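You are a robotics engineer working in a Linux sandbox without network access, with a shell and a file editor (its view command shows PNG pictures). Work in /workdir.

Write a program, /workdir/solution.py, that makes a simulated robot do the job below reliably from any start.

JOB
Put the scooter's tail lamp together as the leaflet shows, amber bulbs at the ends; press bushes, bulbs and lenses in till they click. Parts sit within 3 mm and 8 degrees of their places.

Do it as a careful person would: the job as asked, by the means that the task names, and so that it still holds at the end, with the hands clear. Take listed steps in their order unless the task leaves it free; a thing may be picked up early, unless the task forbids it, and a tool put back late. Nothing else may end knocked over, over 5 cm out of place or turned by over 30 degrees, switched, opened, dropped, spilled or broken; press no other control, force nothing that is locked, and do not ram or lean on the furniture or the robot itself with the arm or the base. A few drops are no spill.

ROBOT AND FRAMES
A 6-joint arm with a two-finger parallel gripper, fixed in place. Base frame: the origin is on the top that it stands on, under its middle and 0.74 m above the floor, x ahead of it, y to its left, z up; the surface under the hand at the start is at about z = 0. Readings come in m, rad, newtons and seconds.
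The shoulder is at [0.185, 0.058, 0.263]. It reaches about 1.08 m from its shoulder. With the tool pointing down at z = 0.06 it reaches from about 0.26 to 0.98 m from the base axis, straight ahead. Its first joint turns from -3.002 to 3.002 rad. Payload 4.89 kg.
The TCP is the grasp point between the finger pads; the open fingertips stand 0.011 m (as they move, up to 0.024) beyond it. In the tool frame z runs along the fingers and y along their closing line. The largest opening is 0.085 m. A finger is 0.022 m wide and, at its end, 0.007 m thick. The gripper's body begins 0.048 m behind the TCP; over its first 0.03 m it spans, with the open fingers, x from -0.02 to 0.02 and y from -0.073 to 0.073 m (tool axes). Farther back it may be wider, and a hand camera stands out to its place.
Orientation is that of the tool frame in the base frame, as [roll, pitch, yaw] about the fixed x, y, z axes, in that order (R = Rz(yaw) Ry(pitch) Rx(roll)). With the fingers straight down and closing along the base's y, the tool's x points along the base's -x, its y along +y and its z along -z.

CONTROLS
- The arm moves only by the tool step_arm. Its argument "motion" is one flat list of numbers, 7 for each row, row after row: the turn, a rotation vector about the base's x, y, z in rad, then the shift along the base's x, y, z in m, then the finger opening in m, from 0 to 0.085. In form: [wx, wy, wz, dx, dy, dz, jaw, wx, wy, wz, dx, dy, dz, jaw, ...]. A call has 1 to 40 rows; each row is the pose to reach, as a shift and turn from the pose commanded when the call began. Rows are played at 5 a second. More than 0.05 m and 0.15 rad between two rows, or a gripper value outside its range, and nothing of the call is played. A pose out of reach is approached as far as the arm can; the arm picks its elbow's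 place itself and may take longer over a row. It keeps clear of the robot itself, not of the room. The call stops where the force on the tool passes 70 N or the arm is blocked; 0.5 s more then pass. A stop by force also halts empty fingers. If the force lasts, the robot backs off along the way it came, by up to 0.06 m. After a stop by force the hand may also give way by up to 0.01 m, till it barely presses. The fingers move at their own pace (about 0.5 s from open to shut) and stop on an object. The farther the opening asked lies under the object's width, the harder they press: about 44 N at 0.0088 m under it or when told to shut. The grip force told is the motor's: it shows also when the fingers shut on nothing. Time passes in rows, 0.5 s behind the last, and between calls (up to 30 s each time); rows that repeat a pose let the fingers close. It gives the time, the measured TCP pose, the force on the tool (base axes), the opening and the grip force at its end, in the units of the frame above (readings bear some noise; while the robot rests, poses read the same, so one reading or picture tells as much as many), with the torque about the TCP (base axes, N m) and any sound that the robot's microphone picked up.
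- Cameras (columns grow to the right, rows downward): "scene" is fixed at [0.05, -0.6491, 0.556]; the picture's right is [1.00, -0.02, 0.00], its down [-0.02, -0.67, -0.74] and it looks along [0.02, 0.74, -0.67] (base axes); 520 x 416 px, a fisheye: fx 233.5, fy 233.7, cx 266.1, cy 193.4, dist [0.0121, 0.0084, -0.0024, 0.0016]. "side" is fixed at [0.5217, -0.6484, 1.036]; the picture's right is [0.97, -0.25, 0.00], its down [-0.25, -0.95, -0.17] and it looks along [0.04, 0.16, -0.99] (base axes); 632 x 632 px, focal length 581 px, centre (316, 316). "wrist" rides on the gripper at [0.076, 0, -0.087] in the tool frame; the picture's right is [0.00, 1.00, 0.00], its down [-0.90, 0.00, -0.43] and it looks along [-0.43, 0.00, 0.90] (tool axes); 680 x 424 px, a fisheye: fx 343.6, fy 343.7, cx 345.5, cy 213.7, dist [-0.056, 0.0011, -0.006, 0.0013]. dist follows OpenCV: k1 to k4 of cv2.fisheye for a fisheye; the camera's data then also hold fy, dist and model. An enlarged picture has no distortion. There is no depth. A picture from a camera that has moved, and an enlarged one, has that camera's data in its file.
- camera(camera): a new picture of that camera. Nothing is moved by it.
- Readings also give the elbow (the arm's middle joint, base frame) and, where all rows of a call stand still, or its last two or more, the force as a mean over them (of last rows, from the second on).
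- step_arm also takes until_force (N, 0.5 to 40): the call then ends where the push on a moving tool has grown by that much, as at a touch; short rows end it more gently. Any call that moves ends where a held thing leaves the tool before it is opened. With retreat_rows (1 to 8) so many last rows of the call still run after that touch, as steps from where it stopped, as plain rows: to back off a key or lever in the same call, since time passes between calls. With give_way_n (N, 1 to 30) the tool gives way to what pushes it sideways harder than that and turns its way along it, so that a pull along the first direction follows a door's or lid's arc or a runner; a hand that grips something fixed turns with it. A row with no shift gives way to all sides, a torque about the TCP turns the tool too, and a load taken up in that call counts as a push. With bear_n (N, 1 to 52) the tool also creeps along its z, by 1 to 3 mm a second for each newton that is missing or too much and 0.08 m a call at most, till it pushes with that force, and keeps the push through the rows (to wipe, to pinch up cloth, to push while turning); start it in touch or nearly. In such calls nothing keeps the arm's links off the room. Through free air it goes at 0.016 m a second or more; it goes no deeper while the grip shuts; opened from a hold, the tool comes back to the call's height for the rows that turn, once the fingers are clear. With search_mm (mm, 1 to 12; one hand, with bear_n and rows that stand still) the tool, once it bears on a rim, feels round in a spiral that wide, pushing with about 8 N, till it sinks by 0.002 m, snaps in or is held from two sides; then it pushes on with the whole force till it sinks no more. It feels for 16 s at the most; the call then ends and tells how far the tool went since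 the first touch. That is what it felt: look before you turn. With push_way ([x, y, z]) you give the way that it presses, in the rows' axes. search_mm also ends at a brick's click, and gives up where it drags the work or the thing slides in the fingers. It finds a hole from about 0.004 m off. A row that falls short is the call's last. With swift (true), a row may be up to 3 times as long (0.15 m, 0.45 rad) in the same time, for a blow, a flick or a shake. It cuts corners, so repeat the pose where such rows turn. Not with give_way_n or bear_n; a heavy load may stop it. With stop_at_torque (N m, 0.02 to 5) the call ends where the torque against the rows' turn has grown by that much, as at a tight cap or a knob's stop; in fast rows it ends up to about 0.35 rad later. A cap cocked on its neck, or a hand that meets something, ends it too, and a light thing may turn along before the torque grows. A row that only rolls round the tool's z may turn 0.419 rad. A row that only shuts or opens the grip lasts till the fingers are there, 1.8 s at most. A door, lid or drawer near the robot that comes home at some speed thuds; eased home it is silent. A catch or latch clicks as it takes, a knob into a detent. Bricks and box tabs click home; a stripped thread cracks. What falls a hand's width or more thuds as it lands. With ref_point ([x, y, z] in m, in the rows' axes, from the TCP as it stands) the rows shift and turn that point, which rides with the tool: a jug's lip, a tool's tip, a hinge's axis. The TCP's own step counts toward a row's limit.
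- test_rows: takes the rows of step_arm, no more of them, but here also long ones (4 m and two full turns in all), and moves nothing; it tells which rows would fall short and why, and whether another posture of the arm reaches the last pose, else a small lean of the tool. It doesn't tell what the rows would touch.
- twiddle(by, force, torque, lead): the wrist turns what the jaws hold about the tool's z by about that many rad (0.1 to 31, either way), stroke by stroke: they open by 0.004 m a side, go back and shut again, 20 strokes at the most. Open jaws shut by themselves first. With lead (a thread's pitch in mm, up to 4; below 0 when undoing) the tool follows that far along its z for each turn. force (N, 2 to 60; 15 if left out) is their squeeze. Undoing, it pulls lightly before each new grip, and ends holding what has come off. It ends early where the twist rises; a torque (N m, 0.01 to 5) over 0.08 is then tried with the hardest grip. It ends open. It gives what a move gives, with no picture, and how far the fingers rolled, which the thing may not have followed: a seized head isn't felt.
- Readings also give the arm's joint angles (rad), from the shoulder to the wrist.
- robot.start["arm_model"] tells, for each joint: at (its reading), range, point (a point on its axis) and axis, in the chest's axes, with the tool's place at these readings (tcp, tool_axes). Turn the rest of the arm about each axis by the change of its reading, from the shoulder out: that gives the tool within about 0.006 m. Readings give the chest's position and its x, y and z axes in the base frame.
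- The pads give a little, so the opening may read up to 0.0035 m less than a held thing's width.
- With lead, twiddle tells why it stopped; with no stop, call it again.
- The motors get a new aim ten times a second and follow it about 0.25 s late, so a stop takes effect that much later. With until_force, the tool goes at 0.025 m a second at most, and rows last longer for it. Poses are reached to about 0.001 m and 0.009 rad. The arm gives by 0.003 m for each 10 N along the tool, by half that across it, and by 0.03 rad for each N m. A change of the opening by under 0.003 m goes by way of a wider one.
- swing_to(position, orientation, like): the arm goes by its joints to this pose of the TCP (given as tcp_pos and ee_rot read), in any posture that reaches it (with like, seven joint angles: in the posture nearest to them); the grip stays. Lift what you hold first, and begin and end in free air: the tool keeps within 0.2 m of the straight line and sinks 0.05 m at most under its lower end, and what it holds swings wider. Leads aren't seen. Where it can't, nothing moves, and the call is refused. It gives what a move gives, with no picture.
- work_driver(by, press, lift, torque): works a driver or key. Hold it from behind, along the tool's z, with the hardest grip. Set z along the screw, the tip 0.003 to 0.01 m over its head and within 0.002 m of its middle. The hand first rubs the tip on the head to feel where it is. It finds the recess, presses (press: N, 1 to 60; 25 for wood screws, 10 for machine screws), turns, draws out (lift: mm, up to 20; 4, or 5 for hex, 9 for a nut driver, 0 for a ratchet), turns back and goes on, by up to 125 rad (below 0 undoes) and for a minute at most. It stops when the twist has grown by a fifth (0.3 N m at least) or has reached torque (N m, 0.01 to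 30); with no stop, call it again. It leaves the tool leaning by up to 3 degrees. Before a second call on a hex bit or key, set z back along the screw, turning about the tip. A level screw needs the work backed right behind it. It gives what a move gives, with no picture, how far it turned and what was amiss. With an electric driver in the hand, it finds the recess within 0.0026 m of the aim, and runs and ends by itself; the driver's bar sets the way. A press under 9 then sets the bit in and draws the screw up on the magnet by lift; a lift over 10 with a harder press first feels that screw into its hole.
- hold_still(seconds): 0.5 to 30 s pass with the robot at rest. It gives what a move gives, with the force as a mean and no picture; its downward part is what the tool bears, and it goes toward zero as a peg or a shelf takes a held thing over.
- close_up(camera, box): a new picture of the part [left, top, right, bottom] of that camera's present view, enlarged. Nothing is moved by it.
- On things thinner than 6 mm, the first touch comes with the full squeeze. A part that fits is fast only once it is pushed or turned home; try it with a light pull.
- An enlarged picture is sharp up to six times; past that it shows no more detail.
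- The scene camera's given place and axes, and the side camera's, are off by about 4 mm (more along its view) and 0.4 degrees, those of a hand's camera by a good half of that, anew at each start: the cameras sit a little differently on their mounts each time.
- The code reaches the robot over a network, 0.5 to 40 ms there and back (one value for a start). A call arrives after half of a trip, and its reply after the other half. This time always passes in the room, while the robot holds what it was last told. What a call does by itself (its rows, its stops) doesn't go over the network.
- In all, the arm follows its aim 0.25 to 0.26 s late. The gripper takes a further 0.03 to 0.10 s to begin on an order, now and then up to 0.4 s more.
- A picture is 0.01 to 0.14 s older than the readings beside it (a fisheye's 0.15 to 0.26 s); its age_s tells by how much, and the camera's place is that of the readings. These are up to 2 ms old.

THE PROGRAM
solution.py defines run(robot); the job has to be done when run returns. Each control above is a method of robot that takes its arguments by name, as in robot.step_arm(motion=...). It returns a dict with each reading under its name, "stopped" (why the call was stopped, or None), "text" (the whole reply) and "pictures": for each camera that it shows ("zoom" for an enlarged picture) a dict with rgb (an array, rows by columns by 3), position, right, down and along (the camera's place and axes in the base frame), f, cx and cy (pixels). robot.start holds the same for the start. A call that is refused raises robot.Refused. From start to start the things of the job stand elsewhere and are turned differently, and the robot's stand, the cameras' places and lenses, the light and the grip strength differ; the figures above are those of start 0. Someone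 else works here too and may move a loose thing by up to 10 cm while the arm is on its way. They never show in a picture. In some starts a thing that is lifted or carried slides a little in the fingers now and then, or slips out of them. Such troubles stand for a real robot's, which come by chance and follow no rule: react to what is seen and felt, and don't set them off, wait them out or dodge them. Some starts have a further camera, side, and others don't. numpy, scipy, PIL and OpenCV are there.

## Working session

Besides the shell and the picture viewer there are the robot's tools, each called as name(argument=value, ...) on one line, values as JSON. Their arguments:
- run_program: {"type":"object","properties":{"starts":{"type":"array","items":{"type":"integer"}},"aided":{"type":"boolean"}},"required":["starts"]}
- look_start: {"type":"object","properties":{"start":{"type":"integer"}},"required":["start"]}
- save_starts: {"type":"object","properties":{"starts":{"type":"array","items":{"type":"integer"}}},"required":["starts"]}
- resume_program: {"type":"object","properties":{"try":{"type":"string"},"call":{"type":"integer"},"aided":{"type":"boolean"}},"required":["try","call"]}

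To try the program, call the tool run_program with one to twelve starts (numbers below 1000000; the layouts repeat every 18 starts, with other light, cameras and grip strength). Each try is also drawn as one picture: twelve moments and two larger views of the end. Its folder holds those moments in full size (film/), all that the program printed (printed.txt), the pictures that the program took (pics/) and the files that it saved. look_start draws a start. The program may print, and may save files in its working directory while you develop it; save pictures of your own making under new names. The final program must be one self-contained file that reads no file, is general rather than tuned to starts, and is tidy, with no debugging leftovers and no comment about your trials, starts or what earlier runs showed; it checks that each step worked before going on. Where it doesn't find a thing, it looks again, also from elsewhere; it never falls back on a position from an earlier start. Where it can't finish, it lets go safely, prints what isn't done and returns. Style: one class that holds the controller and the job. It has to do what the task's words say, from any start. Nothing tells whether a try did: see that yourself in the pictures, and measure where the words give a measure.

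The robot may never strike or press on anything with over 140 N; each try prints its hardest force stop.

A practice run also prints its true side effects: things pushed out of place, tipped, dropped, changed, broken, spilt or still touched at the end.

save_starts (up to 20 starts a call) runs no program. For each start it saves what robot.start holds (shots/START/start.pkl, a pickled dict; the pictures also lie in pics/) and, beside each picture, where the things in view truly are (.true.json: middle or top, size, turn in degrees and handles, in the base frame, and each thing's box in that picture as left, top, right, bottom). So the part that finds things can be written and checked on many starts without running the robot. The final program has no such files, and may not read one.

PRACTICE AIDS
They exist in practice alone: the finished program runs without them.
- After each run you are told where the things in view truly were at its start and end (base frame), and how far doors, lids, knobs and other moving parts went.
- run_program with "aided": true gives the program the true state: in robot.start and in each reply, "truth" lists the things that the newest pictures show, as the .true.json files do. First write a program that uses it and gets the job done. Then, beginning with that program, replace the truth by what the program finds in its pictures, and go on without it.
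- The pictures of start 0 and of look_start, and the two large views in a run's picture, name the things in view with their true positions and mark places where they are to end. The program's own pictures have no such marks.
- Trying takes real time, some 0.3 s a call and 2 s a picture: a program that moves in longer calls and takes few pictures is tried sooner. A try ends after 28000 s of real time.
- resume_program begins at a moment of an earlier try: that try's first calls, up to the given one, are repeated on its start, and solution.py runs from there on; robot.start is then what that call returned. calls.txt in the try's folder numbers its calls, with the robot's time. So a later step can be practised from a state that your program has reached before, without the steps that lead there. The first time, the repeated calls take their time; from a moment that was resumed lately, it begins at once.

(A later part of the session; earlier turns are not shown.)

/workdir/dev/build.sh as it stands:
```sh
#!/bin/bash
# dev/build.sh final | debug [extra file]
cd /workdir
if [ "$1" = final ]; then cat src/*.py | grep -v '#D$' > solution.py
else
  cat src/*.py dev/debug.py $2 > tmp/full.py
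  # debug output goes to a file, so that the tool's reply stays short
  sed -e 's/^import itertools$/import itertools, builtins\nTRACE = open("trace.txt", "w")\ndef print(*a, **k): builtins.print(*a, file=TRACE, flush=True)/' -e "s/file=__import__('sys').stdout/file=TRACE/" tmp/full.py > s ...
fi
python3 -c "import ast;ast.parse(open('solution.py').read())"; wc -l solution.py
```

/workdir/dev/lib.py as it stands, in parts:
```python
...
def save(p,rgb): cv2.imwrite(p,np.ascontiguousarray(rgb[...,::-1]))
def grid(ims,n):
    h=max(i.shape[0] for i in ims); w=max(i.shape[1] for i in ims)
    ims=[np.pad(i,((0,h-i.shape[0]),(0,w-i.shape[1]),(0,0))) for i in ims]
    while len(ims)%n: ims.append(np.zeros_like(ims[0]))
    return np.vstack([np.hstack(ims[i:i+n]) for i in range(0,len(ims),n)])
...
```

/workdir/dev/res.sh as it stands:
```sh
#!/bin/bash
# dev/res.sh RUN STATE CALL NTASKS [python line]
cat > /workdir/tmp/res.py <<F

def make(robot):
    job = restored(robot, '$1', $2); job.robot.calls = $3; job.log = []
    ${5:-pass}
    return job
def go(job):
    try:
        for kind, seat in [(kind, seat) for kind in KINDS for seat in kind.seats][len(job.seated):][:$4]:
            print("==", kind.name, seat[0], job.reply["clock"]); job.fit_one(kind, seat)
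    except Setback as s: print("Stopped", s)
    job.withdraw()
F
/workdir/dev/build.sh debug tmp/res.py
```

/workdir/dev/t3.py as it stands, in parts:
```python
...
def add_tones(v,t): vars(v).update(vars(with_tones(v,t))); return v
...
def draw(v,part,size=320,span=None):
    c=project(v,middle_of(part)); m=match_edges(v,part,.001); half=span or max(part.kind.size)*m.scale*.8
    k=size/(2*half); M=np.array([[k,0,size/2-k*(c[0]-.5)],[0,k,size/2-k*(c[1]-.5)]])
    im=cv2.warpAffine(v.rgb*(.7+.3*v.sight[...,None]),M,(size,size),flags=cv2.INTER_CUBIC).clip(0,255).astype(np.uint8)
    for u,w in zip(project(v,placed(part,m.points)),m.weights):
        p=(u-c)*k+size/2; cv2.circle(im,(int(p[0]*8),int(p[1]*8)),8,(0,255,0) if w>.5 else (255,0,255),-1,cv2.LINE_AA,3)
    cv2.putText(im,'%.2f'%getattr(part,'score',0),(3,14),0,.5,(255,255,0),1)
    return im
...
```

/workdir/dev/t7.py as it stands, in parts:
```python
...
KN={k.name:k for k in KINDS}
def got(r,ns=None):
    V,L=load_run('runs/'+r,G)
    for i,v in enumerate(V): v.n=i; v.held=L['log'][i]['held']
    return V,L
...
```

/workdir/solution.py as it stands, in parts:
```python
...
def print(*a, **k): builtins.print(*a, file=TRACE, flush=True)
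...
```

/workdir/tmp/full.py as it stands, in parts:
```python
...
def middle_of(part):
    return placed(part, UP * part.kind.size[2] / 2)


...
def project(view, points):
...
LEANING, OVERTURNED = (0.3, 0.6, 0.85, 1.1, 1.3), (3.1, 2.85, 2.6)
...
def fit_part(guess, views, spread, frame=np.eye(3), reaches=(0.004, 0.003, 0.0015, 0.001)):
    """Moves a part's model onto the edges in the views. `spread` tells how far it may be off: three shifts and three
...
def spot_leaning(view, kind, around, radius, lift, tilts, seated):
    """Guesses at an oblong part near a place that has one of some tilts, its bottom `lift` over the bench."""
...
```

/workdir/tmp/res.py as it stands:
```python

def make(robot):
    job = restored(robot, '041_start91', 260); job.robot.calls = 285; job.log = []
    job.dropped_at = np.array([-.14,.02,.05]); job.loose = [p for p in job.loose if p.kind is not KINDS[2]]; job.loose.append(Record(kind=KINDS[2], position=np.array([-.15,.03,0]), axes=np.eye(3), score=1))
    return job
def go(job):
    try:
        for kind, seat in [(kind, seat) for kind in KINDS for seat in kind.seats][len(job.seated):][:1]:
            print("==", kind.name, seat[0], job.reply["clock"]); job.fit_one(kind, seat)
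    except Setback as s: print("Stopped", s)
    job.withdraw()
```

```bash
cd /workdir; for d in runs/045_*; do echo "#### $d"; grep -v "pregrasp\|lowered\|(call\|^LAMP\|inhand\|touched" $d/trace.txt | cut -c1-170 | head -60; done
```

```text
#### runs/045_start0
== square reflector -0.081 96.3
   examined [27, 28] [ -14.7 -202.6   12.1] z [-0.  0.  1.] [0.99 0.99]  err [-0.8  0.1  0.1] tilt 0
  grip [0.3 0.3 0.2] 0.0467 34.4 held [-6.9  0.  19.1]
  flip failed there is no clear way
  set down at [-0.012 -0.195  0.031  0.524 -0.788  0.   ]
   examined [31, 32] [ -18.7 -198.6   12. ] z [0. 0. 1.] [0.99 0.99]  err [-0.5 -0.1  0.1] tilt 0
  grip [ 0.7 -0.3  0.7] 0.0467 35.0 held [-8.1  0.  18.7]
  flip failed there is no clear way
  set down at [-0.011 -0.194  0.03   0.524 -0.901  0.   ]
   examined [35, 36] [ -18.1 -198.4   12. ] z [ 0. -0.  1.] [0.99 0.99]  err [0.1 0.2 0.1] tilt 0
  grip [-0.2  0.7  1. ] 0.0467 34.3 held [-8.5  0.  18.7]
  flip failed there is no clear way
  set down at [-0.011 -0.194  0.03   0.524 -0.901  0.   ]
   examined [39, 40] [ -19.1 -199.    12. ] z [ 0. -0.  1.] [0.99 0.99]  err [-0.2  0.2  0.1] tilt 0
  grasp  [-0.019 -0.199  0.034  0.524 -0.     0.   ] 0.06 0.05
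  grip [ 0.5  0.1 -0.2] 0.0468 31.0 held [ 0.4  0.  21.5]
   seat [43, 44] [-80.9  -0.5  32. ] z [ 0. -0.  1.] [1. 1.] moved [ 0.1 -0.5 -0. ] err [-0.4 -0.4  0. ] tilt 0
== square reflector 0.081 215.9
   examined [45, 46] [-177.7 -194.4   12.1] z [ 0. -0.  1.] [0.99 0.99]  err [-0.4 -0.1  0.1] tilt 0
  grip [-0.4  0.4  1.2] 0.0472 34.0 held [-8.7  0.  18.7]
  flip failed there is no clear way
  set down at [-0.174 -0.191  0.03   1.047 -0.898 -0.   ]
   examined [49, 50] [-179.3 -198.5   12. ] z [-0.  0.  1.] [0.99 0.98]  err [-0.6  0.   0. ] tilt 0
  grip [0.2 0.2 0.2] 0.0473 34.7 held [-7.   0.  19.1]
  flip failed there is no clear way
  set down at [-0.175 -0.192  0.031  1.047 -0.784  0.   ]
   examined [53, 54] [-178.2 -199.5   12.1] z [-0. -0.  1.] [0.99 0.99]  err [-0.2 -0.2  0.1] tilt 0
  grip [-0.4 -0.4 -0.8] 0.0466 35.1 held [-6.8  0.  17.9]
  flip failed there is no clear way
  set down at [-0.175 -0.192  0.03   1.047 -0.783  0.   ]
   examined [57, 58] [-179.7 -199.7   12. ] z [-0. -0.  1.] [0.99 0.99]  err [-0.3 -0.5  0.1] tilt 0
  grasp  [-0.18  -0.2    0.034  1.04  -0.     0.   ] 0.06 0.05
  grip [-0.1  0.   0.6] 0.0468 30.3 held [-0.1  0.  22.2]
   seat [61, 62] [80.8  0.5 31.8] z [0. 0. 1.] [1. 1.] moved [-0.2  0.5 -0.2] err [ 0.1 -0.1 -0.2] tilt 0
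== long reflector 0 327.3
   examined [63, 64] [-241.   -72.7   12. ] z [0. 0. 1.] [0.98 0.97]  err [-1.   0.3  0.1] tilt 0
  grip [ 0.2  0.7 -0.3] 0.0467 34.7 held [-7.2  0.  18.1]
  flip failed there is no clear way
  set down at [-0.219 -0.149  0.029  1.571 -0.897  0.   ]
   examined [67, 68] [-219.4 -158.8   12.1] z [-0. -0.  1.] [0.96 0.96]  err [-0.3 -0.4  0.1] tilt 0
  grip [0.1 0.6 0.5] 0.0466 34.4 held [-7.8  0.  18.7]
  flip failed there is no clear way
  set down at [-0.219 -0.149  0.03   1.571 -0.897  0.   ]
   examined [71, 72] [-219.2 -159.4   12. ] z [-0.  0.  1.] [0.95 0.96]  err [-0.8 -0.3  0.1] tilt 0
  grip [ 0.4  0.6 -0.4] 0.0471 34.7 held [-7.1  0.  18.1]
  flip failed there is no clear way
  set down at [-0.219 -0.149  0.029  1.571 -0.899  0.   ]
   examined [75, 76] [-219.2 -159.4   12.1] z [-0. -0.  1.] [0.96 0.95]  err [-0.8 -0.3  0.1] tilt 0
  grasp  [-0.219 -0.159  0.034  1.567 -0.     0.   ] 0.06 0.05
  grip [-0.7  0.5  0.3] 0.0469 30.7 held [ 0.5  0.  22. ]
   seat [79, 80] [ 0.1 -0.5 32.3] z [ 0. -0.  1.] [1. 1.] moved [ 0.1 -0.5  0.3] err [-0.7 -0.   0.3] tilt 0
CPU 44 s, 251 moves, 81 pictures ['337240', '262112']
#### runs/045_start1
== square reflector -0.081 93.7
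   examined [27, 28] [-354.6 -157.6   12. ] z [0. 0. 1.] [0.98 0.99]  err [0.7 0.6 0.3] tilt 0
  grip [0.  0.2 0. ] 0.0471 39.8 held [-8.   0.  17.9]
  flip failed there is no clear way
  set down at [-0.251 -0.174  0.029  0.524 -0.908 -0.   ]
   examined [31, 32] [-258.8 -180.1   12. ] z [ 0. -0.  1.] [0.99 0.99]  err [0.2 0.6 0.3] tilt 0
  grip [-0.3 -0.8  0.3] 0.0468 40.2 held [-8.5  0.  17.6]
  flip failed there is no clear way
  set down at [-0.252 -0.175  0.029  0.524 -0.898  0.   ]
   examined [35, 36] [-259.1 -180.3   12. ] z [-0.  0.  1.] [0.99 0.99]  err [ 0.6 -0.4  0.3] tilt 0
  grip [-0.2  0.6  0.4] 0.0468 40.3 held [-8.   0.  18.2]
  flip failed there is no clear way
  set down at [-0.251 -0.174  0.03   0.524 -0.897 -0.   ]
   examined [39, 40] [-258.8 -179.8   12. ] z [0. 0. 1.] [0.99 0.99]  err [0.9 0.1 0.3] tilt 0
  grasp  [-0.259 -0.18   0.034  0.527 -0.     0.   ] 0.06 0.05
  grip [1.4 0.3 0.9] 0.0468 40.2 held [ 1.3  0.  22.6]
  search 2 from [-0.4 -0.1  8.6] to [-0.4 -0.2  1.3] 0 [0.5, 0.1, 0.7] 0.0468 stopped in row 8: it sank and 
   seat [43, 44] [-81.    0.1  31.7] z [ 0. -0.  1.] [1. 1.] moved [-0.   0.1 -0.3] err [0.8 0.1 0. ] tilt 0
== square reflector 0.081 213.2
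   examined [45, 46] [-221.9  -87.2   12. ] z [ 0. -0.  1.] [1. 1.]  err [ 0.6 -0.   0.3] tilt 0
  grip [0.2 0.1 0.5] 0.0472 39.9 held [-8.1  0.  18.3]
  flip failed there is no clear way
  set down at [-0.19  -0.099  0.03   0.    -0.9   -0.   ]
   examined [49, 50] [-199.9  -97.3   12. ] z [ 0. -0.  1.] [0.99 1.  ]  err [0.6 0.5 0.3] tilt 0
  grip [-0.4  0.2  0.2] 0.0468 40.0 held [-8.2  0.  17.7]
  flip failed there is no clear way
  set down at [-0.19  -0.099  0.03   0.    -0.899  0.   ]
   examined [53, 54] [-198.7  -99.4   12.1] z [ 0. -0.  1.] [1. 1.]  err [ 0.3 -0.2  0.3] tilt 0
  grip [-0.9  0.   1. ] 0.0471 40.4 held [-9.1  0.  17.9]
  flip failed there is no clear way
  set down at [-0.191 -0.099  0.03   0.    -0.896  0.   ]
   examined [57, 58] [-199.   -97.4   12. ] z [ 0. -0.  1.] [0.99 1.  ]  err [0.1 0.4 0.3] tilt 0
  grasp  [-0.199 -0.097  0.034  0.003 -0.     0.   ] 0.06 0.0
  grip [0.4 0.9 0.5] 0.0465 40.2 held [ 0.5  0.  22.2]
  search 2 from [-0.1  0.2  8.1] to [-1.  -0.6  2.1] 0 [16.5, -5.3, 3.2] 0.0465 None
   seat [61, 62] [81.4  0.  32. ] z [0. 0. 1.] [0.99 1.  ] moved [0.4 0.  0. ] err [ 0.7 -0.3  0.3] tilt 0
== long reflector 0 342.4
   examined [63, 64] [-262.   -12.4   12. ] z [ 0. -0.  1.] [0.99 0.98]  err [ 0.2 -0.   0.3] tilt 0
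  grip [ 0.5  0.4 -0.3] 0.0471 39.8 held [-7.4  0.  18. ]
  flip failed there is no clear way
  set down at [-0.209 -0.099  0.029 -0.    -0.906 -0.   ]
   examined [67, 68] [-217.2  -98.4   12. ] z [-0. -0.  1.] [0.99 0.96]  err [1.  0.1 0.3] tilt 0
  grip [ 0.  -1.1 -0.8] 0.0466 39.8 held [-7.1  0.  17.5]
  flip failed there is no clear way
  set down at [-0.21  -0.099  0.028 -0.    -0.895 -0.   ]
   examined [71, 72] [-218.7  -99.1   12.1] z [ 0. -0.  1.] [0.99 0.96]  err [0.2 0.2 0.3] tilt 0
  grip [-0.4  0.6  0.1] 0.0466 39.8 held [-8.2  0.  17.6]
  flip failed there is no clear way
  set down at [-0.21  -0.099  0.029  0.    -0.901  0.   ]
   examined [75, 76] [-218.4  -98.6   12. ] z [ 0. -0.  1.] [0.99 0.97]  err [0.5 0.6 0.3] tilt 0
  grasp  [-0.218 -0.099  0.034 -0.006 -0.     0.   ] 0.06 0.0
  grip [ 0.3 -0.1  0.6] 0.0465 40.1 held [ 0.4  0.  22.3]
  search 2 from [-0.   1.3  8.7] to [-0.3 -0.1  1.6] 0 [0.7, -0.7, 0.5] 0.0465 stopped in row 8: it sank and 
   seat [79, 80] [-0.3 -0.3 32.2] z [-0. -0.  1.] [0.99 1.  ] moved [-0.3 -0.3  0.2] err [0.3 0.3 0.5] tilt 0
CPU 45 s, 257 moves, 81 pictures ['337552', '262140']
#### runs/045_start2
== square reflector -0.081 104.4
   examined [35, 36] [-194.7 -109.8   12.1] z [-0.  0.  1.] [1.   0.99]  err [-0.7 -0.1  0.2] tilt 0
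  grip [-0.1 -0.1 -0. ] 0.0469 30.5 held [-7.9  0.  17.8]
  flip failed there is no clear way
  set down at [-0.179 -0.09   0.029  1.571 -0.899  0.   ]
   examined [39, 40] [-178.3 -100.4   12. ] z [0. 0. 1.] [0.98 0.99]  err [-0.6 -0.   0.1] tilt 0
  grip [-0.3 -0.5  0. ] 0.0468 30.8 held [-8.2  0.  17.5]
  flip failed there is no clear way
  set down at [-0.179 -0.09   0.029  1.571 -0.904  0.   ]
   examined [43, 44] [-178.7  -98.6   12. ] z [-0.  0.  1.] [0.98 0.99]  err [-0.3 -0.3  0.2] tilt 0
  grip [ 0.4  0.9 -0.1] 0.0468 31.0 held [-7.1  0.  18.5]
  flip failed there is no clear way
  set down at [-0.179 -0.089  0.029  1.571 -0.895  0.   ]
   examined [47, 48] [-179.9  -99.1   12. ] z [0. 0. 1.] [0.98 0.99]  err [-0.1  0.6  0.2] tilt 0
  grasp  [-0.18  -0.099  0.034  1.566 -0.     0.   ] 0.06 0.05
  grip [-0.  0. -0.] 0.0472 30.4 held [ 0.2  0.  21.6]
   seat [51, 52] [-80.6  -0.1  32.1] z [ 0. -0.  1.] [0.99 1.  ] moved [ 0.4 -0.1  0.1] err [-0.1 -0.5  0.2] tilt 0
== square reflector 0.081 218.9
   examined [53, 54] [-281.4 -164.7   12. ] z [ 0. -0.  1.] [0.99 1.  ]  err [-0.1  0.5  0.1] tilt 0
  grip [-0.3 -0.5  0.6] 0.0466 30.5 held [-8.4  0.  18.1]
  flip failed there is no clear way
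  set down at [-0.27  -0.159  0.03  -0.    -0.898 -0.   ]
   examined [57, 58] [-279.6 -158.6   12. ] z [ 0. -0.  1.] [0.98 1.  ]  err [ 0.4 -0.5  0.1] tilt 0
  grip [ 0.4 -0.1  0.7] 0.0473 34.2 held [-8.2  0.  18.6]
  flip failed there is no clear way
  set down at [-0.269 -0.159  0.029  0.    -0.901 -0.   ]
   examined [61, 62] [-278.7 -159.3   12.1] z [ 0. -0.  1.] [0.98 1.  ]  err [-0.1  0.2  0.2] tilt 0
  grip [ 0.7  0.2 -0.2] 0.0472 30.6 held [-7.3  0.  18.3]
  flip failed there is no clear way
  set down at [-0.269 -0.159  0.029 -0.    -0.903 -0.   ]
   examined [65, 66] [-278.2 -158.6   12. ] z [ 0. -0.  1.] [0.97 1.  ]  err [-0.3  0.2  0.1] tilt 0
  grasp  [-0.278 -0.159  0.034 -0.003 -0.     0.   ] 0.06 0.0
  grip [-0.8  0.7 -0.8] 0.0471 30.1 held [-0.8  0.  20.9]
  search 2 from [-0.5  1.2  8.2] to [ 1.1 -1.   3.1] 0 [-1.5, -1.2, 1.5] 0.0471 stopped in row 8: it sank and 
   seat [69, 70] [81.   0.2 32.3] z [ 0. -0.  1.] [0.99 1.  ] moved [0.  0.2 0.3] err [-0.4 -0.1  0.4] tilt 0
== long reflector 0 332.9
   examined [71, 72] [-118.6 -298.5   12. ] z [ 0. -0.  1.] [0.98 0.99]  err [-0.4  0.3  0.2] tilt 0
  grip [ 0.4 -0.1  0.2] 0.0468 30.6 held [-8.1  0.  17.9]
  flip failed there is no clear way
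  set down at [-0.139 -0.19   0.029  1.571 -0.903 -0.   ]
   examined [75, 76] [-139.8 -199.8   12. ] z [-0.  0.  1.] [0.96 0.96]  err [-0.   0.1  0.1] tilt 0
  grip [-0.1 -0.5 -0.2] 0.0468 31.0 held [-8.   0.  17.4]
  flip failed there is no clear way
  set down at [-0.139 -0.19   0.029  1.571 -0.901  0.   ]
   examined [79, 80] [-138.7 -199.1   12. ] z [-0.  0.  1.] [0.97 0.95]  err [0.4 0.2 0.1] tilt 0
  grip [0.  0.3 0.2] 0.0469 30.6 held [-7.9  0.  18.2]
  flip failed there is no clear way
  set down at [-0.139 -0.19   0.029  1.571 -0.905 -0.   ]
   examined [83, 84] [-138.4 -199.5   12. ] z [-0. -0.  1.] [0.97 0.95]  err [-0.1  0.4  0.1] tilt 0
  grasp  [-0.138 -0.2    0.034  1.575 -0.     0.   ] 0.06 0.05
  grip [-0.6  0.6 -0.5] 0.0468 30.7 held [ 0.7  0.  21.2]
  search 2 from [-0.1  0.2  8.4] to [ 0.4 -0.7  2.9] 0 [0.2, 0.4, 0.6] 0.0468 stopped in row 8: it sank and 
   seat [87, 88] [ 0.1  0.1 32.1] z [ 0. -0.  1.] [1. 1.] moved [0.1 0.1 0.1] err [-0.7  0.1  0.2] tilt 0
CPU 45 s, 253 moves, 89 pictures ['353508', '274312']
#### runs/045_start3
== square reflector -0.081 92.5
   examined [32, 33] [-214.     8.3   12.1] z [-0.  0.  1.] [0.97 0.99]  err [-0.5 -0.4 -1.5] tilt 0
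  grip [0.3 1.1 0.8] 0.0469 37.1 held [-7.7  0.  19.4]
  flip failed there is no clear way
  set down at [-0.268  0.121  0.029 -0.    -0.894 -0.   ]
   examined [36, 37] [-277.3  121.3   12.1] z [ 0. -0.  1.] [0.97 0.99]  err [-0.4 -0.7 -1.5] tilt 0
  grip [-0.6 -0.2  0. ] 0.0468 36.7 held [-8.3  0.  17.4]
  flip failed there is no clear way
  set down at [-0.268  0.121  0.029 -0.    -0.911 -0.001]
   examined [40, 41] [-277.   121.    12.1] z [ 0. -0.  1.] [0.96 0.99]  err [-0.7 -0.3 -1.5] tilt 0
  grip [-0.6  0.6 -1.4] 0.0472 36.7 held [-7.1  0.  16.6]
  flip failed there is no clear way
  set down at [-0.269  0.121  0.029  0.001 -0.879 -0.   ]
   examined [44, 45] [-276.7  121.4   12.1] z [ 0.01 -0.    1.  ] [0.97 0.99]  err [-0.5  0.1 -1.5] tilt 0
  grasp  [-0.277  0.121  0.034  0.002 -0.     0.   ] 0.06 0.02
  grip [-0.  -0.3 -0.2] 0.0465 37.7 held [ 0.   0.  21.5]
  search 2 from [ 0.3 -1.1  8.6] to [-0.8  0.3  4.3] 0 [0.6, -0.8, 0.4] 0.0465 stopped in row 8: it sank and 
   seat [48, 49] [-81.1   0.2  32.2] z [0. 0. 1.] [0.99 1.  ] moved [-0.1  0.2  0.2] err [-0.5  0.2 -1.4] tilt 0
== square reflector 0.081 217.2
   examined [50, 51] [-283.4 -159.5   12. ] z [0. 0. 1.] [0.99 0.99]  err [-0.9  0.6 -1.6] tilt 0
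  grip [-0.2  0.   0.1] 0.0469 37.3 held [-8.   0.  17.9]
  flip failed there is no clear way
  set down at [-0.214 -0.19   0.027  1.046 -0.944 -0.001]
   examined [54, 55] [-218.4 -197.5   12. ] z [ 0. -0.  1.] [0.99 0.97]  err [-0.2  0.2 -1.5] tilt 0
  grip [ 0.4 -0.4 -0.1] 0.0468 37.4 held [-7.8  0.  17.7]
  flip failed there is no clear way
  set down at [-0.214 -0.19   0.028  1.047 -0.899 -0.   ]
   examined [58, 59] [-219.5 -198.    12.1] z [0. 0. 1.] [0.98 0.98]  err [ 0.1 -0.3 -1.5] tilt 0
  grip [0.2 0.3 0.1] 0.0469 36.7 held [-7.5  0.  18.3]
  flip failed there is no clear way
  set down at [-0.214 -0.19   0.028  1.047 -0.891 -0.   ]
   examined [62, 63] [-218.1 -197.3   12.1] z [0. 0. 1.] [0.99 0.98]  err [-0.6 -0.3 -1.5] tilt 0
  grasp  [-0.218 -0.197  0.034  1.046 -0.     0.   ] 0.06 0.05
  grip [0.3 0.7 1.1] 0.0469 37.6 held [ 0.7  0.  22.8]
  search 2 from [0.3 0.6 8.9] to [-0.8 -0.2  3. ] 0 [0.6, -0.5, 0.0] 0.0469 stopped in row 8: it sank and 
   seat [66, 67] [80.7  0.2 32.4] z [0. 0. 1.] [1.   0.99] moved [-0.3  0.2  0.4] err [-0.6 -0.2 -1.2] tilt 0
== long reflector 0 340.5
   examined [68, 69] [-210.2  -83.7   12.1] z [0. 0. 1.] [0.98 0.99]  err [ 0.   0.1 -1.5] tilt 0
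  grip [0.1 0.1 0.1] 0.0469 36.6 held [-7.7  0.  18. ]
  flip failed there is no clear way
  set down at [-0.219 -0.149  0.028  1.571 -0.897 -0.   ]
   examined [72, 73] [-218.6 -158.2   12. ] z [0. 0. 1.] [0.95 0.95]  err [-0.4 -0.  -1.5] tilt 0
  grip [-0.8 -0.3  0.2] 0.0472 37.2 held [-8.1  0.  17.8]
  flip failed there is no clear way
  set down at [-0.219 -0.149  0.028  1.571 -0.896  0.   ]
   examined [76, 77] [-220.  -158.6   12.1] z [0. 0. 1.] [0.95 0.96]  err [-0.5 -0.5 -1.5] tilt 0
  grip [ 0.6 -0.4  0.9] 0.0468 37.6 held [-8.7  0.  18.2]
  flip failed there is no clear way
  set down at [-0.219 -0.15   0.029  1.571 -0.895 -0.   ]
   examined [80, 81] [-219.1 -157.4   12.1] z [0. 0. 1.] [0.95 0.96]  err [-0.2 -0.  -1.4] tilt 0
  grasp  [-0.219 -0.157  0.034  1.577 -0.     0.   ] 0.06 0.05
  grip [-0.1 -0.4  0.6] 0.0471 37.6 held [-0.3  0.  22.2]
  search 2 from [-0.7  0.2  8.6] to [-0.4 -0.1  3.4] 0 [0.4, -0.6, 0.0] 0.0471 stopped in row 8: it sank and 
   seat [84, 85] [-0.2 -0.2 32.4] z [ 0. -0.  1.] [0.99 0.99] moved [-0.2 -0.2  0.4] err [-0.2 -0.  -1.2] tilt 0
CPU 43 s, 264 moves, 86 pictures ['351704', '272632']
#### runs/045_start4
== square reflector -0.081 92.7
   examined [27, 28] [-138.3 -140.7   12. ] z [ 0. -0.  1.] [1. 1.]  err [-0.3  0.3 -0.3] tilt 0
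  grip [0.  0.1 0.2] 0.0473 25.4 held [-8.   0.  18.1]
  flip failed there is no clear way
  set down at [-0.144 -0.13   0.029  2.094 -0.903  0.   ]
   examined [31, 32] [-139.3 -139.4   12.1] z [-0.  0.  1.] [1.   0.99]  err [ 0.2  0.1 -0.3] tilt 0
  grip [-1.   0.1  0.1] 0.0468 25.6 held [-7.5  0.  18.4]
  flip failed there is no clear way
  set down at [-0.144 -0.131  0.029  2.094 -0.893  0.   ]
   examined [35, 36] [-138.5 -138.4   12.1] z [-0.  0.  1.] [1. 1.]  err [ 0.2  0.4 -0.3] tilt 0
  grip [-0.6  0.2 -0.4] 0.0467 25.0 held [-7.2  0.  18.1]
  flip failed there is no clear way
  set down at [-0.144 -0.13   0.028  2.094 -0.898  0.   ]
   examined [39, 40] [-139.3 -138.7   12.2] z [-0.    0.01  1.  ] [0.99 0.95]  err [-0.5  0.1 -0.1] tilt 0
  grasp  [-0.139 -0.139  0.034  2.089 -0.     0.   ] 0.06 0.02
  grip [-0.6  0.2 -0.2] 0.0468 25.1 held [ 0.7  0.  21.4]
  search 2 from [0.3 1.  8.8] to [ 0.1 -0.4  3.1] 0 [-0.1, -0.2, -0.7] 0.0468 stopped in row 8: it sank and 
   seat [43, 44] [-81.3   0.7  32. ] z [0. 0. 1.] [0.99 1.  ] moved [-0.3  0.7  0. ] err [-0.1  0.2 -0.3] tilt 0
== square reflector 0.081 220.5
   examined [45, 46] [-291.4  271.1   12.1] z [ 0. -0.  1.] [1.   0.99]  err [ 0.1  0.2 -0.2] tilt 0
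  no flip grasp
   examined [47, 48] [-291.4  271.1   12.1] z [ 0. -0.  1.] [0.99 1.  ]  err [ 0.1  0.2 -0.3] tilt 0
  grasp  [-0.291  0.271  0.034  0.559 -0.     0.   ] 0.06 0.11
  grip [0.2 0.1 0.4] 0.0469 25.1 held [ 0.4  0.  22.1]
   seat [51, 52] [81.3 -0.3 32.2] z [0.01 0.   1.  ] [1. 1.] moved [ 0.3 -0.3  0.2] err [-0.7  0.2 -0.1] tilt 0
== long reflector 0 266.9
   examined [53, 54] [-251.7  -67.    12. ] z [-0. -0.  1.] [0.99 0.94]  err [-0.6  0.2 -0.3] tilt 0
  grip [-0.1 -0.5  0.8] 0.047 25.1 held [-8.3  0.  18.7]
  flip failed there is no clear way
  set down at [-0.23  -0.064  0.03   5.76  -0.897 -0.   ]
   examined [57, 58] [-239.3  -58.1   12. ] z [-0.  0.  1.] [0.99 0.98]  err [-0.3 -0.1 -0.3] tilt 0
  grip [-0.8 -0.1  0.6] 0.0469 25.1 held [-8.8  0.  17.8]
  flip failed there is no clear way
  set down at [-0.231 -0.064  0.029  5.76  -0.905  0.   ]
   examined [61, 62] [-238.5  -59.6   12.1] z [0. 0. 1.] [0.99 0.98]  err [-0.1  0.6 -0.3] tilt 0
  grip [-0.4  0.5 -1.1] 0.0473 25.0 held [-7.3  0.  16.8]
  flip failed there is no clear way
  set down at [-0.231 -0.063  0.028  5.76  -0.896  0.   ]
   examined [65, 66] [-238.8  -59.    12. ] z [-0.  0.  1.] [0.98 0.98]  err [-0.5 -0.2 -0.3] tilt 0
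  grasp  [-0.239 -0.059  0.034 -0.531 -0.     0.   ] 0.06 0.03
  grip [ 0.6 -0.5  0.8] 0.047 25.2 held [ 1.   0.  22.5]
  search 2 from [-0.2  0.4  8.4] to [-0.2 -0.1  2.2] 0 [0.4, -0.2, 0.6] 0.047 stopped in row 8: it sank and 
   seat [69, 70] [-0.2 -0.  32. ] z [0. 0. 1.] [1. 1.] moved [-0.2 -0.  -0. ] err [-0.3  0.4 -0.3] tilt 0
CPU 41 s, 205 moves, 71 pictures ['335312', '262000']
#### runs/045_start5
== square reflector -0.081 98.7
   examined [31, 32] [-139.  -209.9   12.1] z [0. 0. 1.] [0.99 0.99]  err [-0.8 -0.8 -0.1] tilt 0
  grip [0.  0.8 0.5] 0.0471 24.5 held [-6.1  0.  20.2]
  flip failed there is no clear way
  set down at [-0.195 -0.172  0.032  1.047 -0.695  0.   ]
   examined [35, 36] [-198.5 -178.9   12. ] z [-0.  0.  1.] [0.99 0.98]  err [-0.2 -0.3 -0.1] tilt 0
  grip [-0.1  0.4  0.5] 0.0469 24.5 held [-6.4  0.  19.9]
  flip failed there is no clear way
  set down at [-0.195 -0.172  0.031  1.047 -0.692  0.   ]
   examined [39, 40] [-199.3 -178.9   12. ] z [0. 0. 1.] [0.98 0.98]  err [-0.3 -1.  -0.1] tilt 0
  grip [ 0.   0.1 -0.6] 0.0469 24.7 held [-6.   0.  18.9]
  flip failed there is no clear way
  set down at [-0.195 -0.172  0.03   1.047 -0.699  0.   ]
   examined [43, 44] [-198.4 -178.6   12. ] z [0. 0. 1.] [0.99 0.98]  err [-0.8 -0.6 -0.1] tilt 0
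  grasp  [-0.198 -0.179  0.034  1.044 -0.     0.   ] 0.06 0.05
  grip [0.6 0.2 0.1] 0.047 24.5 held [ 0.5  0.  21.8]
  search 2 from [ 0.1 -0.1  8.3] to [0.5 0.3 2.6] 0 [0.2, -0.7, 1.4] 0.047 stopped in row 8: it sank and 
   seat [47, 48] [-81.2  -0.2  32.2] z [0. 0. 1.] [1. 1.] moved [-0.2 -0.2  0.2] err [-0.4 -1.1  0. ] tilt 0
== square reflector 0.081 213.9
   examined [49, 50] [-176.8 -299.8   12.1] z [ 0. -0.  1.] [0.97 0.99]  err [-0.4 -0.2 -0.1] tilt 0
  grip [ 0.2  0.2 -0.5] 0.0468 24.3 held [-7.4  0.  17.6]
  flip failed there is no clear way
  set down at [-0.204 -0.171  0.028  2.094 -0.908  0.   ]
   examined [53, 54] [-199.3 -178.5   12.1] z [-0.  0.  1.] [0.99 0.99]  err [-0.3 -0.5 -0.1] tilt 0
  grip [0.2 0.5 0.7] 0.0467 24.6 held [-7.4  0.  19.5]
  flip failed there is no clear way
  set down at [-0.204 -0.171  0.03   2.094 -0.784  0.   ]
   examined [57, 58] [-199.3 -178.1   12.1] z [-0.  0.  1.] [0.99 0.99]  err [-0.2 -0.2 -0.1] tilt 0
  grip [0.2 0.2 1.2] 0.0467 24.8 held [-7.9  0.  19.7]
  flip failed there is no clear way
  set down at [-0.203 -0.171  0.031  2.094 -0.782  0.   ]
   examined [61, 62] [-199.6 -178.7   12. ] z [-0.  0.  1.] [0.99 0.99]  err [-0.6 -0.8 -0.1] tilt 0
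  grasp  [-0.2   -0.179  0.034  2.093 -0.     0.   ] 0.06 0.02
  grip [0.  0.8 0.4] 0.0476 24.8 held [ 0.8  0.  22.1]
  search 2 from [-0.3  0.4  8.2] to [ 0.5 -0.2  2.1] 0 [0.2, 0.3, 1.0] 0.0476 stopped in row 8: it sank and 
   seat [65, 66] [81.6 -0.2 32.4] z [ 0. -0.  1.] [1. 1.] moved [ 0.6 -0.2  0.4] err [-0.1 -1.1  0.2] tilt 0
== long reflector 0 338.6
   examined [67, 68] [-182.3  -71.8   12.1] z [0. 0. 1.] [0.99 0.98]  err [-1.  -0.6 -0. ] tilt 0
  grip [-0.9  0.9  0.4] 0.0471 24.5 held [-6.8  0.  19.5]
  flip failed there is no clear way
  set down at [-0.214 -0.051  0.03   1.047 -0.783  0.   ]
   examined [71, 72] [-218.3  -59.1   12.1] z [-0. -0.  1.] [0.97 0.96]  err [-0.3 -0.7 -0.1] tilt 0
  grip [ 0.1 -0.5  0.5] 0.0472 24.0 held [-8.4  0.  17.9]
  flip failed there is no clear way
  set down at [-0.214 -0.051  0.029  1.047 -0.898  0.   ]
   examined [75, 76] [-219.   -57.9   12.1] z [-0. -0.  1.] [0.98 0.96]  err [-0.9 -0.9 -0.1] tilt 0
  grip [0.5 0.2 0.6] 0.0469 24.2 held [-8.1  0.  18.6]
  flip failed there is no clear way
  set down at [-0.214 -0.051  0.03   1.047 -0.906  0.   ]
   examined [79, 80] [-218.9  -57.7   12. ] z [0. 0. 1.] [0.98 0.96]  err [-0.8 -0.7 -0.1] tilt 0
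  grasp  [-0.219 -0.058  0.034  1.04  -0.     0.   ] 0.06 0.05
  grip [-0.4 -0.5  0.1] 0.0473 24.3 held [-0.6  0.  21.8]
  search 2 from [-0.6  1.1  8.7] to [-0.4  0.9  2.5] 0 [-0.7, -0.8, 1.4] 0.0473 stopped in row 8: it sank and 
   seat [83, 84] [-0.6 -0.2 32.3] z [0. 0. 1.] [0.99 1.  ] moved [-0.6 -0.2  0.3] err [-1.  -0.5  0.1] tilt 0
CPU 45 s, 257 moves, 85 pictures ['348156', '269208']
```

```bash
cd /workdir; sed -n 190,215p runs/039_start0/calls.txt | tr '\n' ';'; echo; sed -n 19,41p runs/039_start3/trace.txt | cut -c1-130; awk '$3=="s" && $4=="close_up"{n++; if(n>=48&&n<=56) printf "%s:%s ", n, $1}' runs/039_start3/calls.txt; grep -c camera runs/039_start3/calls.txt; awk '$4=="close_up"||$4=="camera"{ if(n>=52&&n<=55) printf "%s:%s ", n, $1; n++}' runs/039_start3/calls.txt; echo; awk '$4=="close_up"||$4=="camera"{ if(n>=45&&n<=48) printf "%s:%s ", n, $1; n++}' runs/039_start0/calls.txt
```

```text
190 219.4 s close_up;191 219.8 s test_rows;192 222.0 s step_arm;193 222.0 s close_up;194 222.1 s test_rows;195 223.8 s step_arm;196 223.9 s close_up;197 224.1 s test_rows;198 224.2 s test_rows;199 224.9 s step_arm;200 226.2 s step_arm;201 227.6 s step_arm;202 227.6 s close_up;203 228.5 s step_arm;204 229.9 s step_arm;205 231.2 s step_arm;206 232.5 s step_arm;207 233.7 s step_arm;208 233.8 s test_rows;209 238.1 s step_arm;210 239.4 s step_arm;211 240.8 s step_arm;212 240.9 s test_rows;213 241.6 s step_arm;214 243.1 s step_arm;215 244.8 s step_arm;
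== square reflector -0.081 157.0
   (call 136)
   examined [40, 41] [-214.3    8.    12.1] z [ 0. -0.  1.] [0.99 0.99]  err [-0.6  0.2  1.6] tilt 0
  grasp [-0.214  0.008  0.041  1.338 -0.     0.   ] 0.06 0.03
   pregrasp [42] [-214.1    7.8   12.1] z [ 0. -0.  1.] [0.96] moved [ 0.2 -0.2 -0. ] err [-0.4 -0.   1.6] tilt 0
  grip [ 1.  -0.5  2.8] 0.0428 1.5 held [-0.2  0.  31.5]
square reflector: it slipped out of the fingers; trying again
   examined [43, 44] [-212.2    7.3   12.1] z [-0. -0.  1.] [0.98 0.99]  err [-0.7  0.2  1.6] tilt 0
  grasp [-0.212  0.007  0.041 -0.236 -0.     0.   ] 0.06 0.16
   pregrasp [45] [-212.6    5.9   12.1] z [-0. -0.  1.] [0.04] moved [-0.3 -1.4 -0. ] err [-51.9 -32.4   1.6] tilt 0
square reflector: it is no longer where it was; trying again
   examined NONE [46, 47] [([-161.0, 38.0, 10.0], 0), ([-282.0, -161.0, 10.0], 0)]
   examined NONE [46, 48] [([-161.0, 38.0, 10.0], 0), ([-282.0, -161.0, 10.0], 0)]
   examined NONE [46, 49] [([-161.0, 38.0, 10.0], 0), ([-282.0, -161.0, 10.0], 0)]
   examined [51, 52] [-161.5   38.8   12.1] z [-0. -0.  1.] [0.99 0.99]  err [-0.8  0.4  1.6] tilt 0
  grasp [-0.161  0.039  0.041  2.828 -0.     0.   ] 0.06 0.05
   pregrasp [53] [-161.2   38.4   12.1] z [-0. -0.  1.] [0.99] moved [ 0.2 -0.4  0. ] err [-0.5  0.1  1.6] tilt 0
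  grip [ 0.1 -0.6 -0.2] 0.0463 25.4 held [-0.3  0.  28.5]
  DROPPED square reflector at [-128.   22.   62.] 0.0419
square reflector: it slipped out of the fingers; trying again
   examined NONE [54, 55] [([-209.0, 21.0, 10.0], 180), ([-282.0, -161.0, 10.0], 0)]
   examined NONE [54, 56] [([-209.0, 21.0, 10.0], 180), ([-282.0, -161.0, 10.0], 0)]
   examined NONE [54, 57] [([-209.0, 21.0, 10.0], 180), ([-282.0, -161.0, 10.0], 0)]
48:199 49:215 50:218 51:221 52:224 53:227 54:230 55:233 56:236 5
52:199 53:215 54:218 55:221 
45:202 46:216 47:219 48:222 
```

```bash
cd /workdir; dev/res.sh 039_start0 190 211 1 "job.loose = [p for p in job.loose if p.kind is not KINDS[1]]; job.loose.append(Record(kind=KINDS[1], position=np.array([.03,-.07,0]), axes=np.eye(3), score=1))"
```

```text
1809 solution.py
```

resume_program(try="039_start0", call=211, aided=true)

```text
start 0: the program ran to its end; ended at 608 s after 228 calls; force stops 0; side effects: none; picture: runs/046_start0/film.png
truly, at the start (base frame, m): square reflector middle [0.46, -0.466, 0.012], turned -14.0 degrees; square grey seal middle [0.505, -0.056, 0.011], turned -14.0 degrees; long reflector middle [0.393, -0.214, 0.012], turned -109.0 degrees; long grey seal middle [0.68, -0.22, 0.011], turned -36.0 degrees; square reflector middle [0.351, -0.344, 0.012], turned 4.0 degrees; square grey seal middle [0.554, -0.138, 0.011], turned -43.0 degrees; amber lens middle [0.683, -0.668, 0.014], turned -165.0 degrees; amber flasher bulb middle [0.496, -0.203, 0.017], turned -151.0 degrees; red lens middle [0.739, -0.507, 0.014], turned -34.0 degrees; clear stop bulb middle [0.625, -0.426, 0.017], turned -146.0 degrees; clear stop bulb middle [0.443, -0.293, 0.017], turned -49.0 degrees; amber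 lens middle [0.562, -0.583, 0.014], turned -76.0 degrees; amber flasher bulb middle [0.542, -0.429, 0.023], turned -49.0 degrees; blue mounting bush middle [0.806, -0.317, 0.009], turned 121.0 degrees; blue mounting bush middle [0.822, -0.498, 0.009], turned -174.0 degrees; bulb holder block middle [0.526, -0.41, 0.009], turned -49.0 degrees
truly, at the end (base frame, m): square reflector middle [0.556, -0.276, 0.032], turned 135.0 degrees; square grey seal middle [0.505, -0.056, 0.011], turned -14.0 degrees; long reflector middle [0.393, -0.214, 0.012], turned -109.0 degrees; long grey seal middle [0.68, -0.22, 0.011], turned -36.0 degrees; square reflector middle [0.572, -0.409, 0.021], turned -143.0 degrees; square grey seal middle [0.554, -0.138, 0.011], turned -43.0 degrees; amber lens middle [0.683, -0.668, 0.014], turned -165.0 degrees; amber flasher bulb middle [0.496, -0.203, 0.017], turned -151.0 degrees; red lens middle [0.739, -0.507, 0.014], turned -34.0 degrees; clear stop bulb middle [0.625, -0.426, 0.017], turned -146.0 degrees; clear stop bulb middle [0.443, -0.293, 0.017], turned -49.0 degrees; amber lens middle [0.562, -0.583, 0.014], turned -76.0 degrees; amber flasher bulb middle [0.542, -0.429, 0.023], turned -52.0 degrees; blue mounting bush middle [0.603, -0.256, 0.024], turned -179.0 degrees; blue mounting bush middle [0.691, -0.344, 0.024], turned -143.0 degrees; red pole washer middle [0.284, -0.11, 0.019], turned -45.0 degrees
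```

```bash
cd /workdir; cut -c1-170 runs/046_*/trace.txt | head -40; dev/res.sh 039_start3 136 212 1 "job.loose = [p for p in job.loose if p.kind is not KINDS[1]]; job.loose.append(Record(kind=KINDS[1], position=np.array([-.2,.03,0]), axes=np.eye(3), score=1))"
```

```text
== square reflector 0.081 240.8
   (call 211)
   examined [0, 1] [ 23.8 -82.7  21.8] z [-0.05 -0.42 -0.91] [0.81 0.96]  err [-0.5  0.4  0.5] tilt 154
  grasp  [ 0.023 -0.086  0.026  1.438 -0.    -0.008] 0.06 6.95
   pregrasp [2] [ 24.2 -79.8  21.8] z [-0.04 -0.42 -0.91] [0.23] moved [0.5 2.8 0. ] err [-0.   3.3  0.5] tilt 154
square reflector: it is no longer where it was; trying again
   examined NONE [3, 4] [([-81.0, -1.0, 32.0], 0), ([24.0, -83.0, 21.0], 154)]
   examined NONE [3, 5] [([-81.0, -1.0, 32.0], 0), ([24.0, -83.0, 21.0], 154)]
   examined NONE [3, 6] [([-81.0, -1.0, 32.0], 0), ([24.0, -83.0, 21.0], 154)]
   examined NONE [26, 27] [([-81.0, -1.0, 32.0], 0), ([24.0, -83.0, 21.0], 154)]
   examined NONE [26, 28] [([-81.0, -1.0, 32.0], 0), ([24.0, -83.0, 21.0], 154)]
   examined NONE [26, 29] [([-81.0, -1.0, 32.0], 0), ([24.0, -83.0, 21.0], 154)]
   examined NONE [30, 31] [([-81.0, -1.0, 32.0], 0), ([24.0, -83.0, 21.0], 154)]
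   examined NONE [30, 32] [([-81.0, -1.0, 32.0], 0), ([24.0, -83.0, 21.0], 154)]
   examined NONE [30, 33] [([-81.0, -1.0, 32.0], 0), ([24.0, -83.0, 21.0], 154)]
   examined NONE [34, 35] [([-81.0, -1.0, 32.0], 0), ([24.0, -83.0, 21.0], 154)]
   examined NONE [34, 36] [([-81.0, -1.0, 32.0], 0), ([24.0, -83.0, 21.0], 154)]
   examined NONE [34, 37] [([-81.0, -1.0, 32.0], 0), ([24.0, -83.0, 21.0], 154)]
   examined NONE [38, 39] [([-81.0, -1.0, 32.0], 0), ([24.0, -83.0, 21.0], 154)]
   examined NONE [38, 40] [([-81.0, -1.0, 32.0], 0), ([24.0, -83.0, 21.0], 154)]
   examined NONE [38, 41] [([-81.0, -1.0, 32.0], 0), ([24.0, -83.0, 21.0], 154)]
   examined NONE [42, 43] [([-81.0, -1.0, 32.0], 0), ([24.0, -83.0, 21.0], 154)]
   examined NONE [42, 44] [([-81.0, -1.0, 32.0], 0), ([24.0, -83.0, 21.0], 154)]
   examined NONE [42, 45] [([-81.0, -1.0, 32.0], 0), ([24.0, -83.0, 21.0], 154)]
   examined NONE [46, 47] [([-81.0, -1.0, 32.0], 0), ([24.0, -83.0, 21.0], 154)]
   examined NONE [46, 48] [([-81.0, -1.0, 32.0], 0), ([24.0, -83.0, 21.0], 154)]
   examined NONE [46, 49] [([-81.0, -1.0, 32.0], 0), ([24.0, -83.0, 21.0], 154)]
   examined NONE [50, 51] [([-81.0, -1.0, 32.0], 0), ([24.0, -83.0, 21.0], 154)]
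   examined NONE [50, 52] [([-81.0, -1.0, 32.0], 0), ([24.0, -83.0, 21.0], 154)]
   examined NONE [50, 53] [([-81.0, -1.0, 32.0], 0), ([24.0, -83.0, 21.0], 154)]
   examined NONE [54, 55] [([-81.0, -1.0, 32.0], 0), ([24.0, -83.0, 21.0], 154)]
   examined NONE [54, 56] [([-81.0, -1.0, 32.0], 0), ([24.0, -83.0, 21.0], 154)]
   examined NONE [54, 57] [([-81.0, -1.0, 32.0], 0), ([24.0, -83.0, 21.0], 154)]
Stopped no square reflector was found
CPU 184 s, 79 moves, 74 pictures ['298044', '206112']
1809 solution.py
```

resume_program(try="039_start3", call=212, aided=true)

```text
start 3: the program ran to its end; ended at 314 s after 67 calls; force stops 0; side effects: none; picture: runs/047_start3/film.png
truly, at the start (base frame, m): square reflector middle [0.504, -0.141, 0.012], turned -148.0 degrees; square grey seal middle [0.439, -0.084, 0.011], turned -77.0 degrees; long reflector middle [0.441, -0.209, 0.012], turned 46.0 degrees; long grey seal middle [0.747, -0.229, 0.011], turned -43.0 degrees; square reflector middle [0.336, -0.212, 0.012], turned 25.0 degrees; square grey seal middle [0.621, -0.09, 0.011], turned -70.0 degrees; amber lens middle [0.727, -0.455, 0.014], turned -53.0 degrees; amber flasher bulb middle [0.499, -0.259, 0.017], turned 166.0 degrees; red lens middle [0.855, -0.485, 0.014], turned 162.0 degrees; clear stop bulb middle [0.618, -0.5, 0.017], turned -16.0 degrees; clear stop bulb middle [0.463, -0.359, 0.017], turned 38.0 degrees; amber lens middle [0.534, -0.621, 0.014], turned 154.0 degrees; amber flasher bulb middle [0.552, -0.479, 0.017], turned -92.0 degrees; blue mounting bush middle [0.579, -0.428, 0.009], turned -67.0 degrees; blue mounting bush middle [0.824, -0.389, 0.009], turned 32.0 degrees; black pickup middle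 [0.437, 0.055, 0.014], turned -37.0 degrees
truly, at the end (base frame, m): square reflector middle [0.592, -0.241, 0.032], turned -135.0 degrees; square grey seal middle [0.439, -0.084, 0.011], turned -77.0 degrees; long reflector middle [0.441, -0.209, 0.012], turned 46.0 degrees; long grey seal middle [0.747, -0.229, 0.011], turned -43.0 degrees; square reflector middle [0.336, -0.212, 0.012], turned 25.0 degrees; square grey seal middle [0.621, -0.09, 0.011], turned -70.0 degrees; amber lens middle [0.727, -0.455, 0.014], turned -53.0 degrees; amber flasher bulb middle [0.499, -0.259, 0.017], turned 166.0 degrees; red lens middle [0.855, -0.485, 0.014], turned 162.0 degrees; clear stop bulb middle [0.618, -0.5, 0.017], turned -16.0 degrees; clear stop bulb middle [0.463, -0.359, 0.017], turned 38.0 degrees; amber lens middle [0.534, -0.621, 0.014], turned 154.0 degrees; amber flasher bulb middle [0.552, -0.479, 0.017], turned -92.0 degrees; blue mounting bush middle [0.726, -0.309, 0.024], turned -52.0 degrees; blue mounting bush middle [0.639, -0.221, 0.024], turned 2.0 degrees; bulb holder block middle [0.579, -0.369, 0.009], turned -45.0 degrees
```

```bash
cd /workdir; cut -c1-170 runs/047_*/trace.txt | head -40
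```

```text
== square reflector -0.081 226.4
   (call 212)
   examined NONE [0, 1] [([-209.0, 21.0, 10.0], 180), ([-282.0, -161.0, 10.0], 0)]
   examined [0, 2] [-208.8   21.2   12.5] z [ 0.    0.01 -1.  ] [0.8  0.99]  err [-0.1 -0.1  2.1] tilt 180
  grasp  [-0.211  0.03   0.024  1.831 -0.9   -0.008] 0.06 10.5
   pregrasp [3] [-209.2   22.3   12.5] z [ 0.    0.01 -1.  ] [0.99] moved [-0.3  1.1 -0. ] err [-0.5  1.   2.1] tilt 180
  grip [-0.4  0.3  0.7] 0.047 37.4 held [-4.  0. 15.]
   inhand 4 | 0.93 [-1.2  0.  -0. ] [-0.  0.  0.] | 0.98 [-0.7  0.1 -0.6] [-0.   0.2  0.1] err [-0.5  0.2  1.3] tilt 180
  set down at [-0.278  0.099  0.027  2.094  0.835 -0.   ]
  touched [ 0.  -1.3  1.6] [0.4, 0.1, 0.8]
   examined [5, 6] [-271.7   87.3   12.1] z [ 0. -0.  1.] [0.99 0.99]  err [-0.6 -0.2  1.6] tilt 0
  grasp  [-0.272  0.087  0.034  2.098 -0.     0.   ] 0.06 0.05
   pregrasp [7] [-271.3   87.4   12.1] z [ 0. -0.  1.] [0.95] moved [0.4 0.2 0. ] err [-0.1 -0.1  1.6] tilt 0
  grip [ 0.5 -0.7 -0.1] 0.0473 37.4 held [-0.9  0.  21.6]
   inhand 8 | 0.86 [ 0.8  0.  -0. ] [-0. -0.  0.] | 0.91 [0.5 0.1 0.2] [-0.1 -0.7  0.1] err [ 0.1 -0.5  1.5] tilt 1
  lowered to [-0.3  0.9  8.8] [0.0, 0.1, 0.4]
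  search 2 from [-0.3  0.9  8.8] to [-0.8 -0.   1.1] 2 [-0.4, -0.4, 0.2] 0.0473 stopped in row 8: it sank and 
   seat [9, 10] [-80.8  -0.4  31.8] z [-0.01  0.    1.  ] [1.   0.99] moved [ 0.2 -0.4 -0.2] err [-0.1 -0.1  1.3] tilt 0
CPU 11 s, 43 moves, 11 pictures ['256348', '196388']
```

```bash
cd /workdir; cat > dev/t37.py <<'F'
import sys,time; sys.path.insert(0,'dev')
from t7 import *
V,L=got('046_start0'); k=KN['square reflector']; vs=[add_tones(V[i],L['tint']) for i in range(0,7)]; del V
c=np.array([.024,-.083,.021])
gs=[g for v in vs[:2] for g in spot_leaning(v,k,c,.025,0,OVERTURNED,[])[:3]]
f=max((fit_part(g,vs[:2],(0.005, 0.005, 0.005, .3,.3, 0.2)) for g in gs),key=lambda f:f.score)
I=[]
for v in vs:
    g=fit_part(f,[v],(.002,.002,1e-5,1e-4,1e-4,1e-4),reaches=(.002,.001)); print(np.round(g.scores,2),end=' ')
    I.append(draw(v,g,300))
px=project(vs[3],middle_of(f)).astype(int); t=np.clip((vs[3].tones['pale']+.6)/1.6,0,1)*255
w=int(.045*vs[3].f[0]/.19); I.append(cv2.resize(np.dstack([t]*3)[max(px[1]-w,0):px[1]+w,max(px[0]-w,0):px[0]+w],I[0].shape[1::-1]).astype(I[0].dtype))
save('tmp/a.png',grid(I,4))
F
OMP_NUM_THREADS=1 python3 dev/t37.py
```

```text
[ WARN:0@0.284] global loadsave.cpp:275 findDecoder imread_('runs/046_start0/pics/000_wrist.png'): can't open/read file: check file path/integrity
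Traceback (most recent call last):
  File "/workdir/dev/t37.py", line 3, in <module>
    V,L=got('046_start0'); k=KN['square reflector']; vs=[add_tones(V[i],L['tint']) for i in range(0,7)]; del V
        ~~~^^^^^^^^^^^^^^
  File "/workdir/dev/t7.py", line 5, in got
    V,L=load_run('runs/'+r,G)
        ~~~~~~~~^^^^^^^^^^^^^
  File "/workdir/dev/data.py", line 15, in load_run
    v=G['Record'](rgb=cv2.imread(f)[...,::-1].astype(np.float32),position=(p['position']-middle)@R,axes=u@vt@R,f=np.array([p['f'],p.get('fy',p['f'])]),centre=np.array([p['cx'],p['cy']]),dist=p.get('dist'))
                      ~~~~~~~~~~~~~^^^^^^^^^^
TypeError: 'NoneType' object is not subscriptable
```

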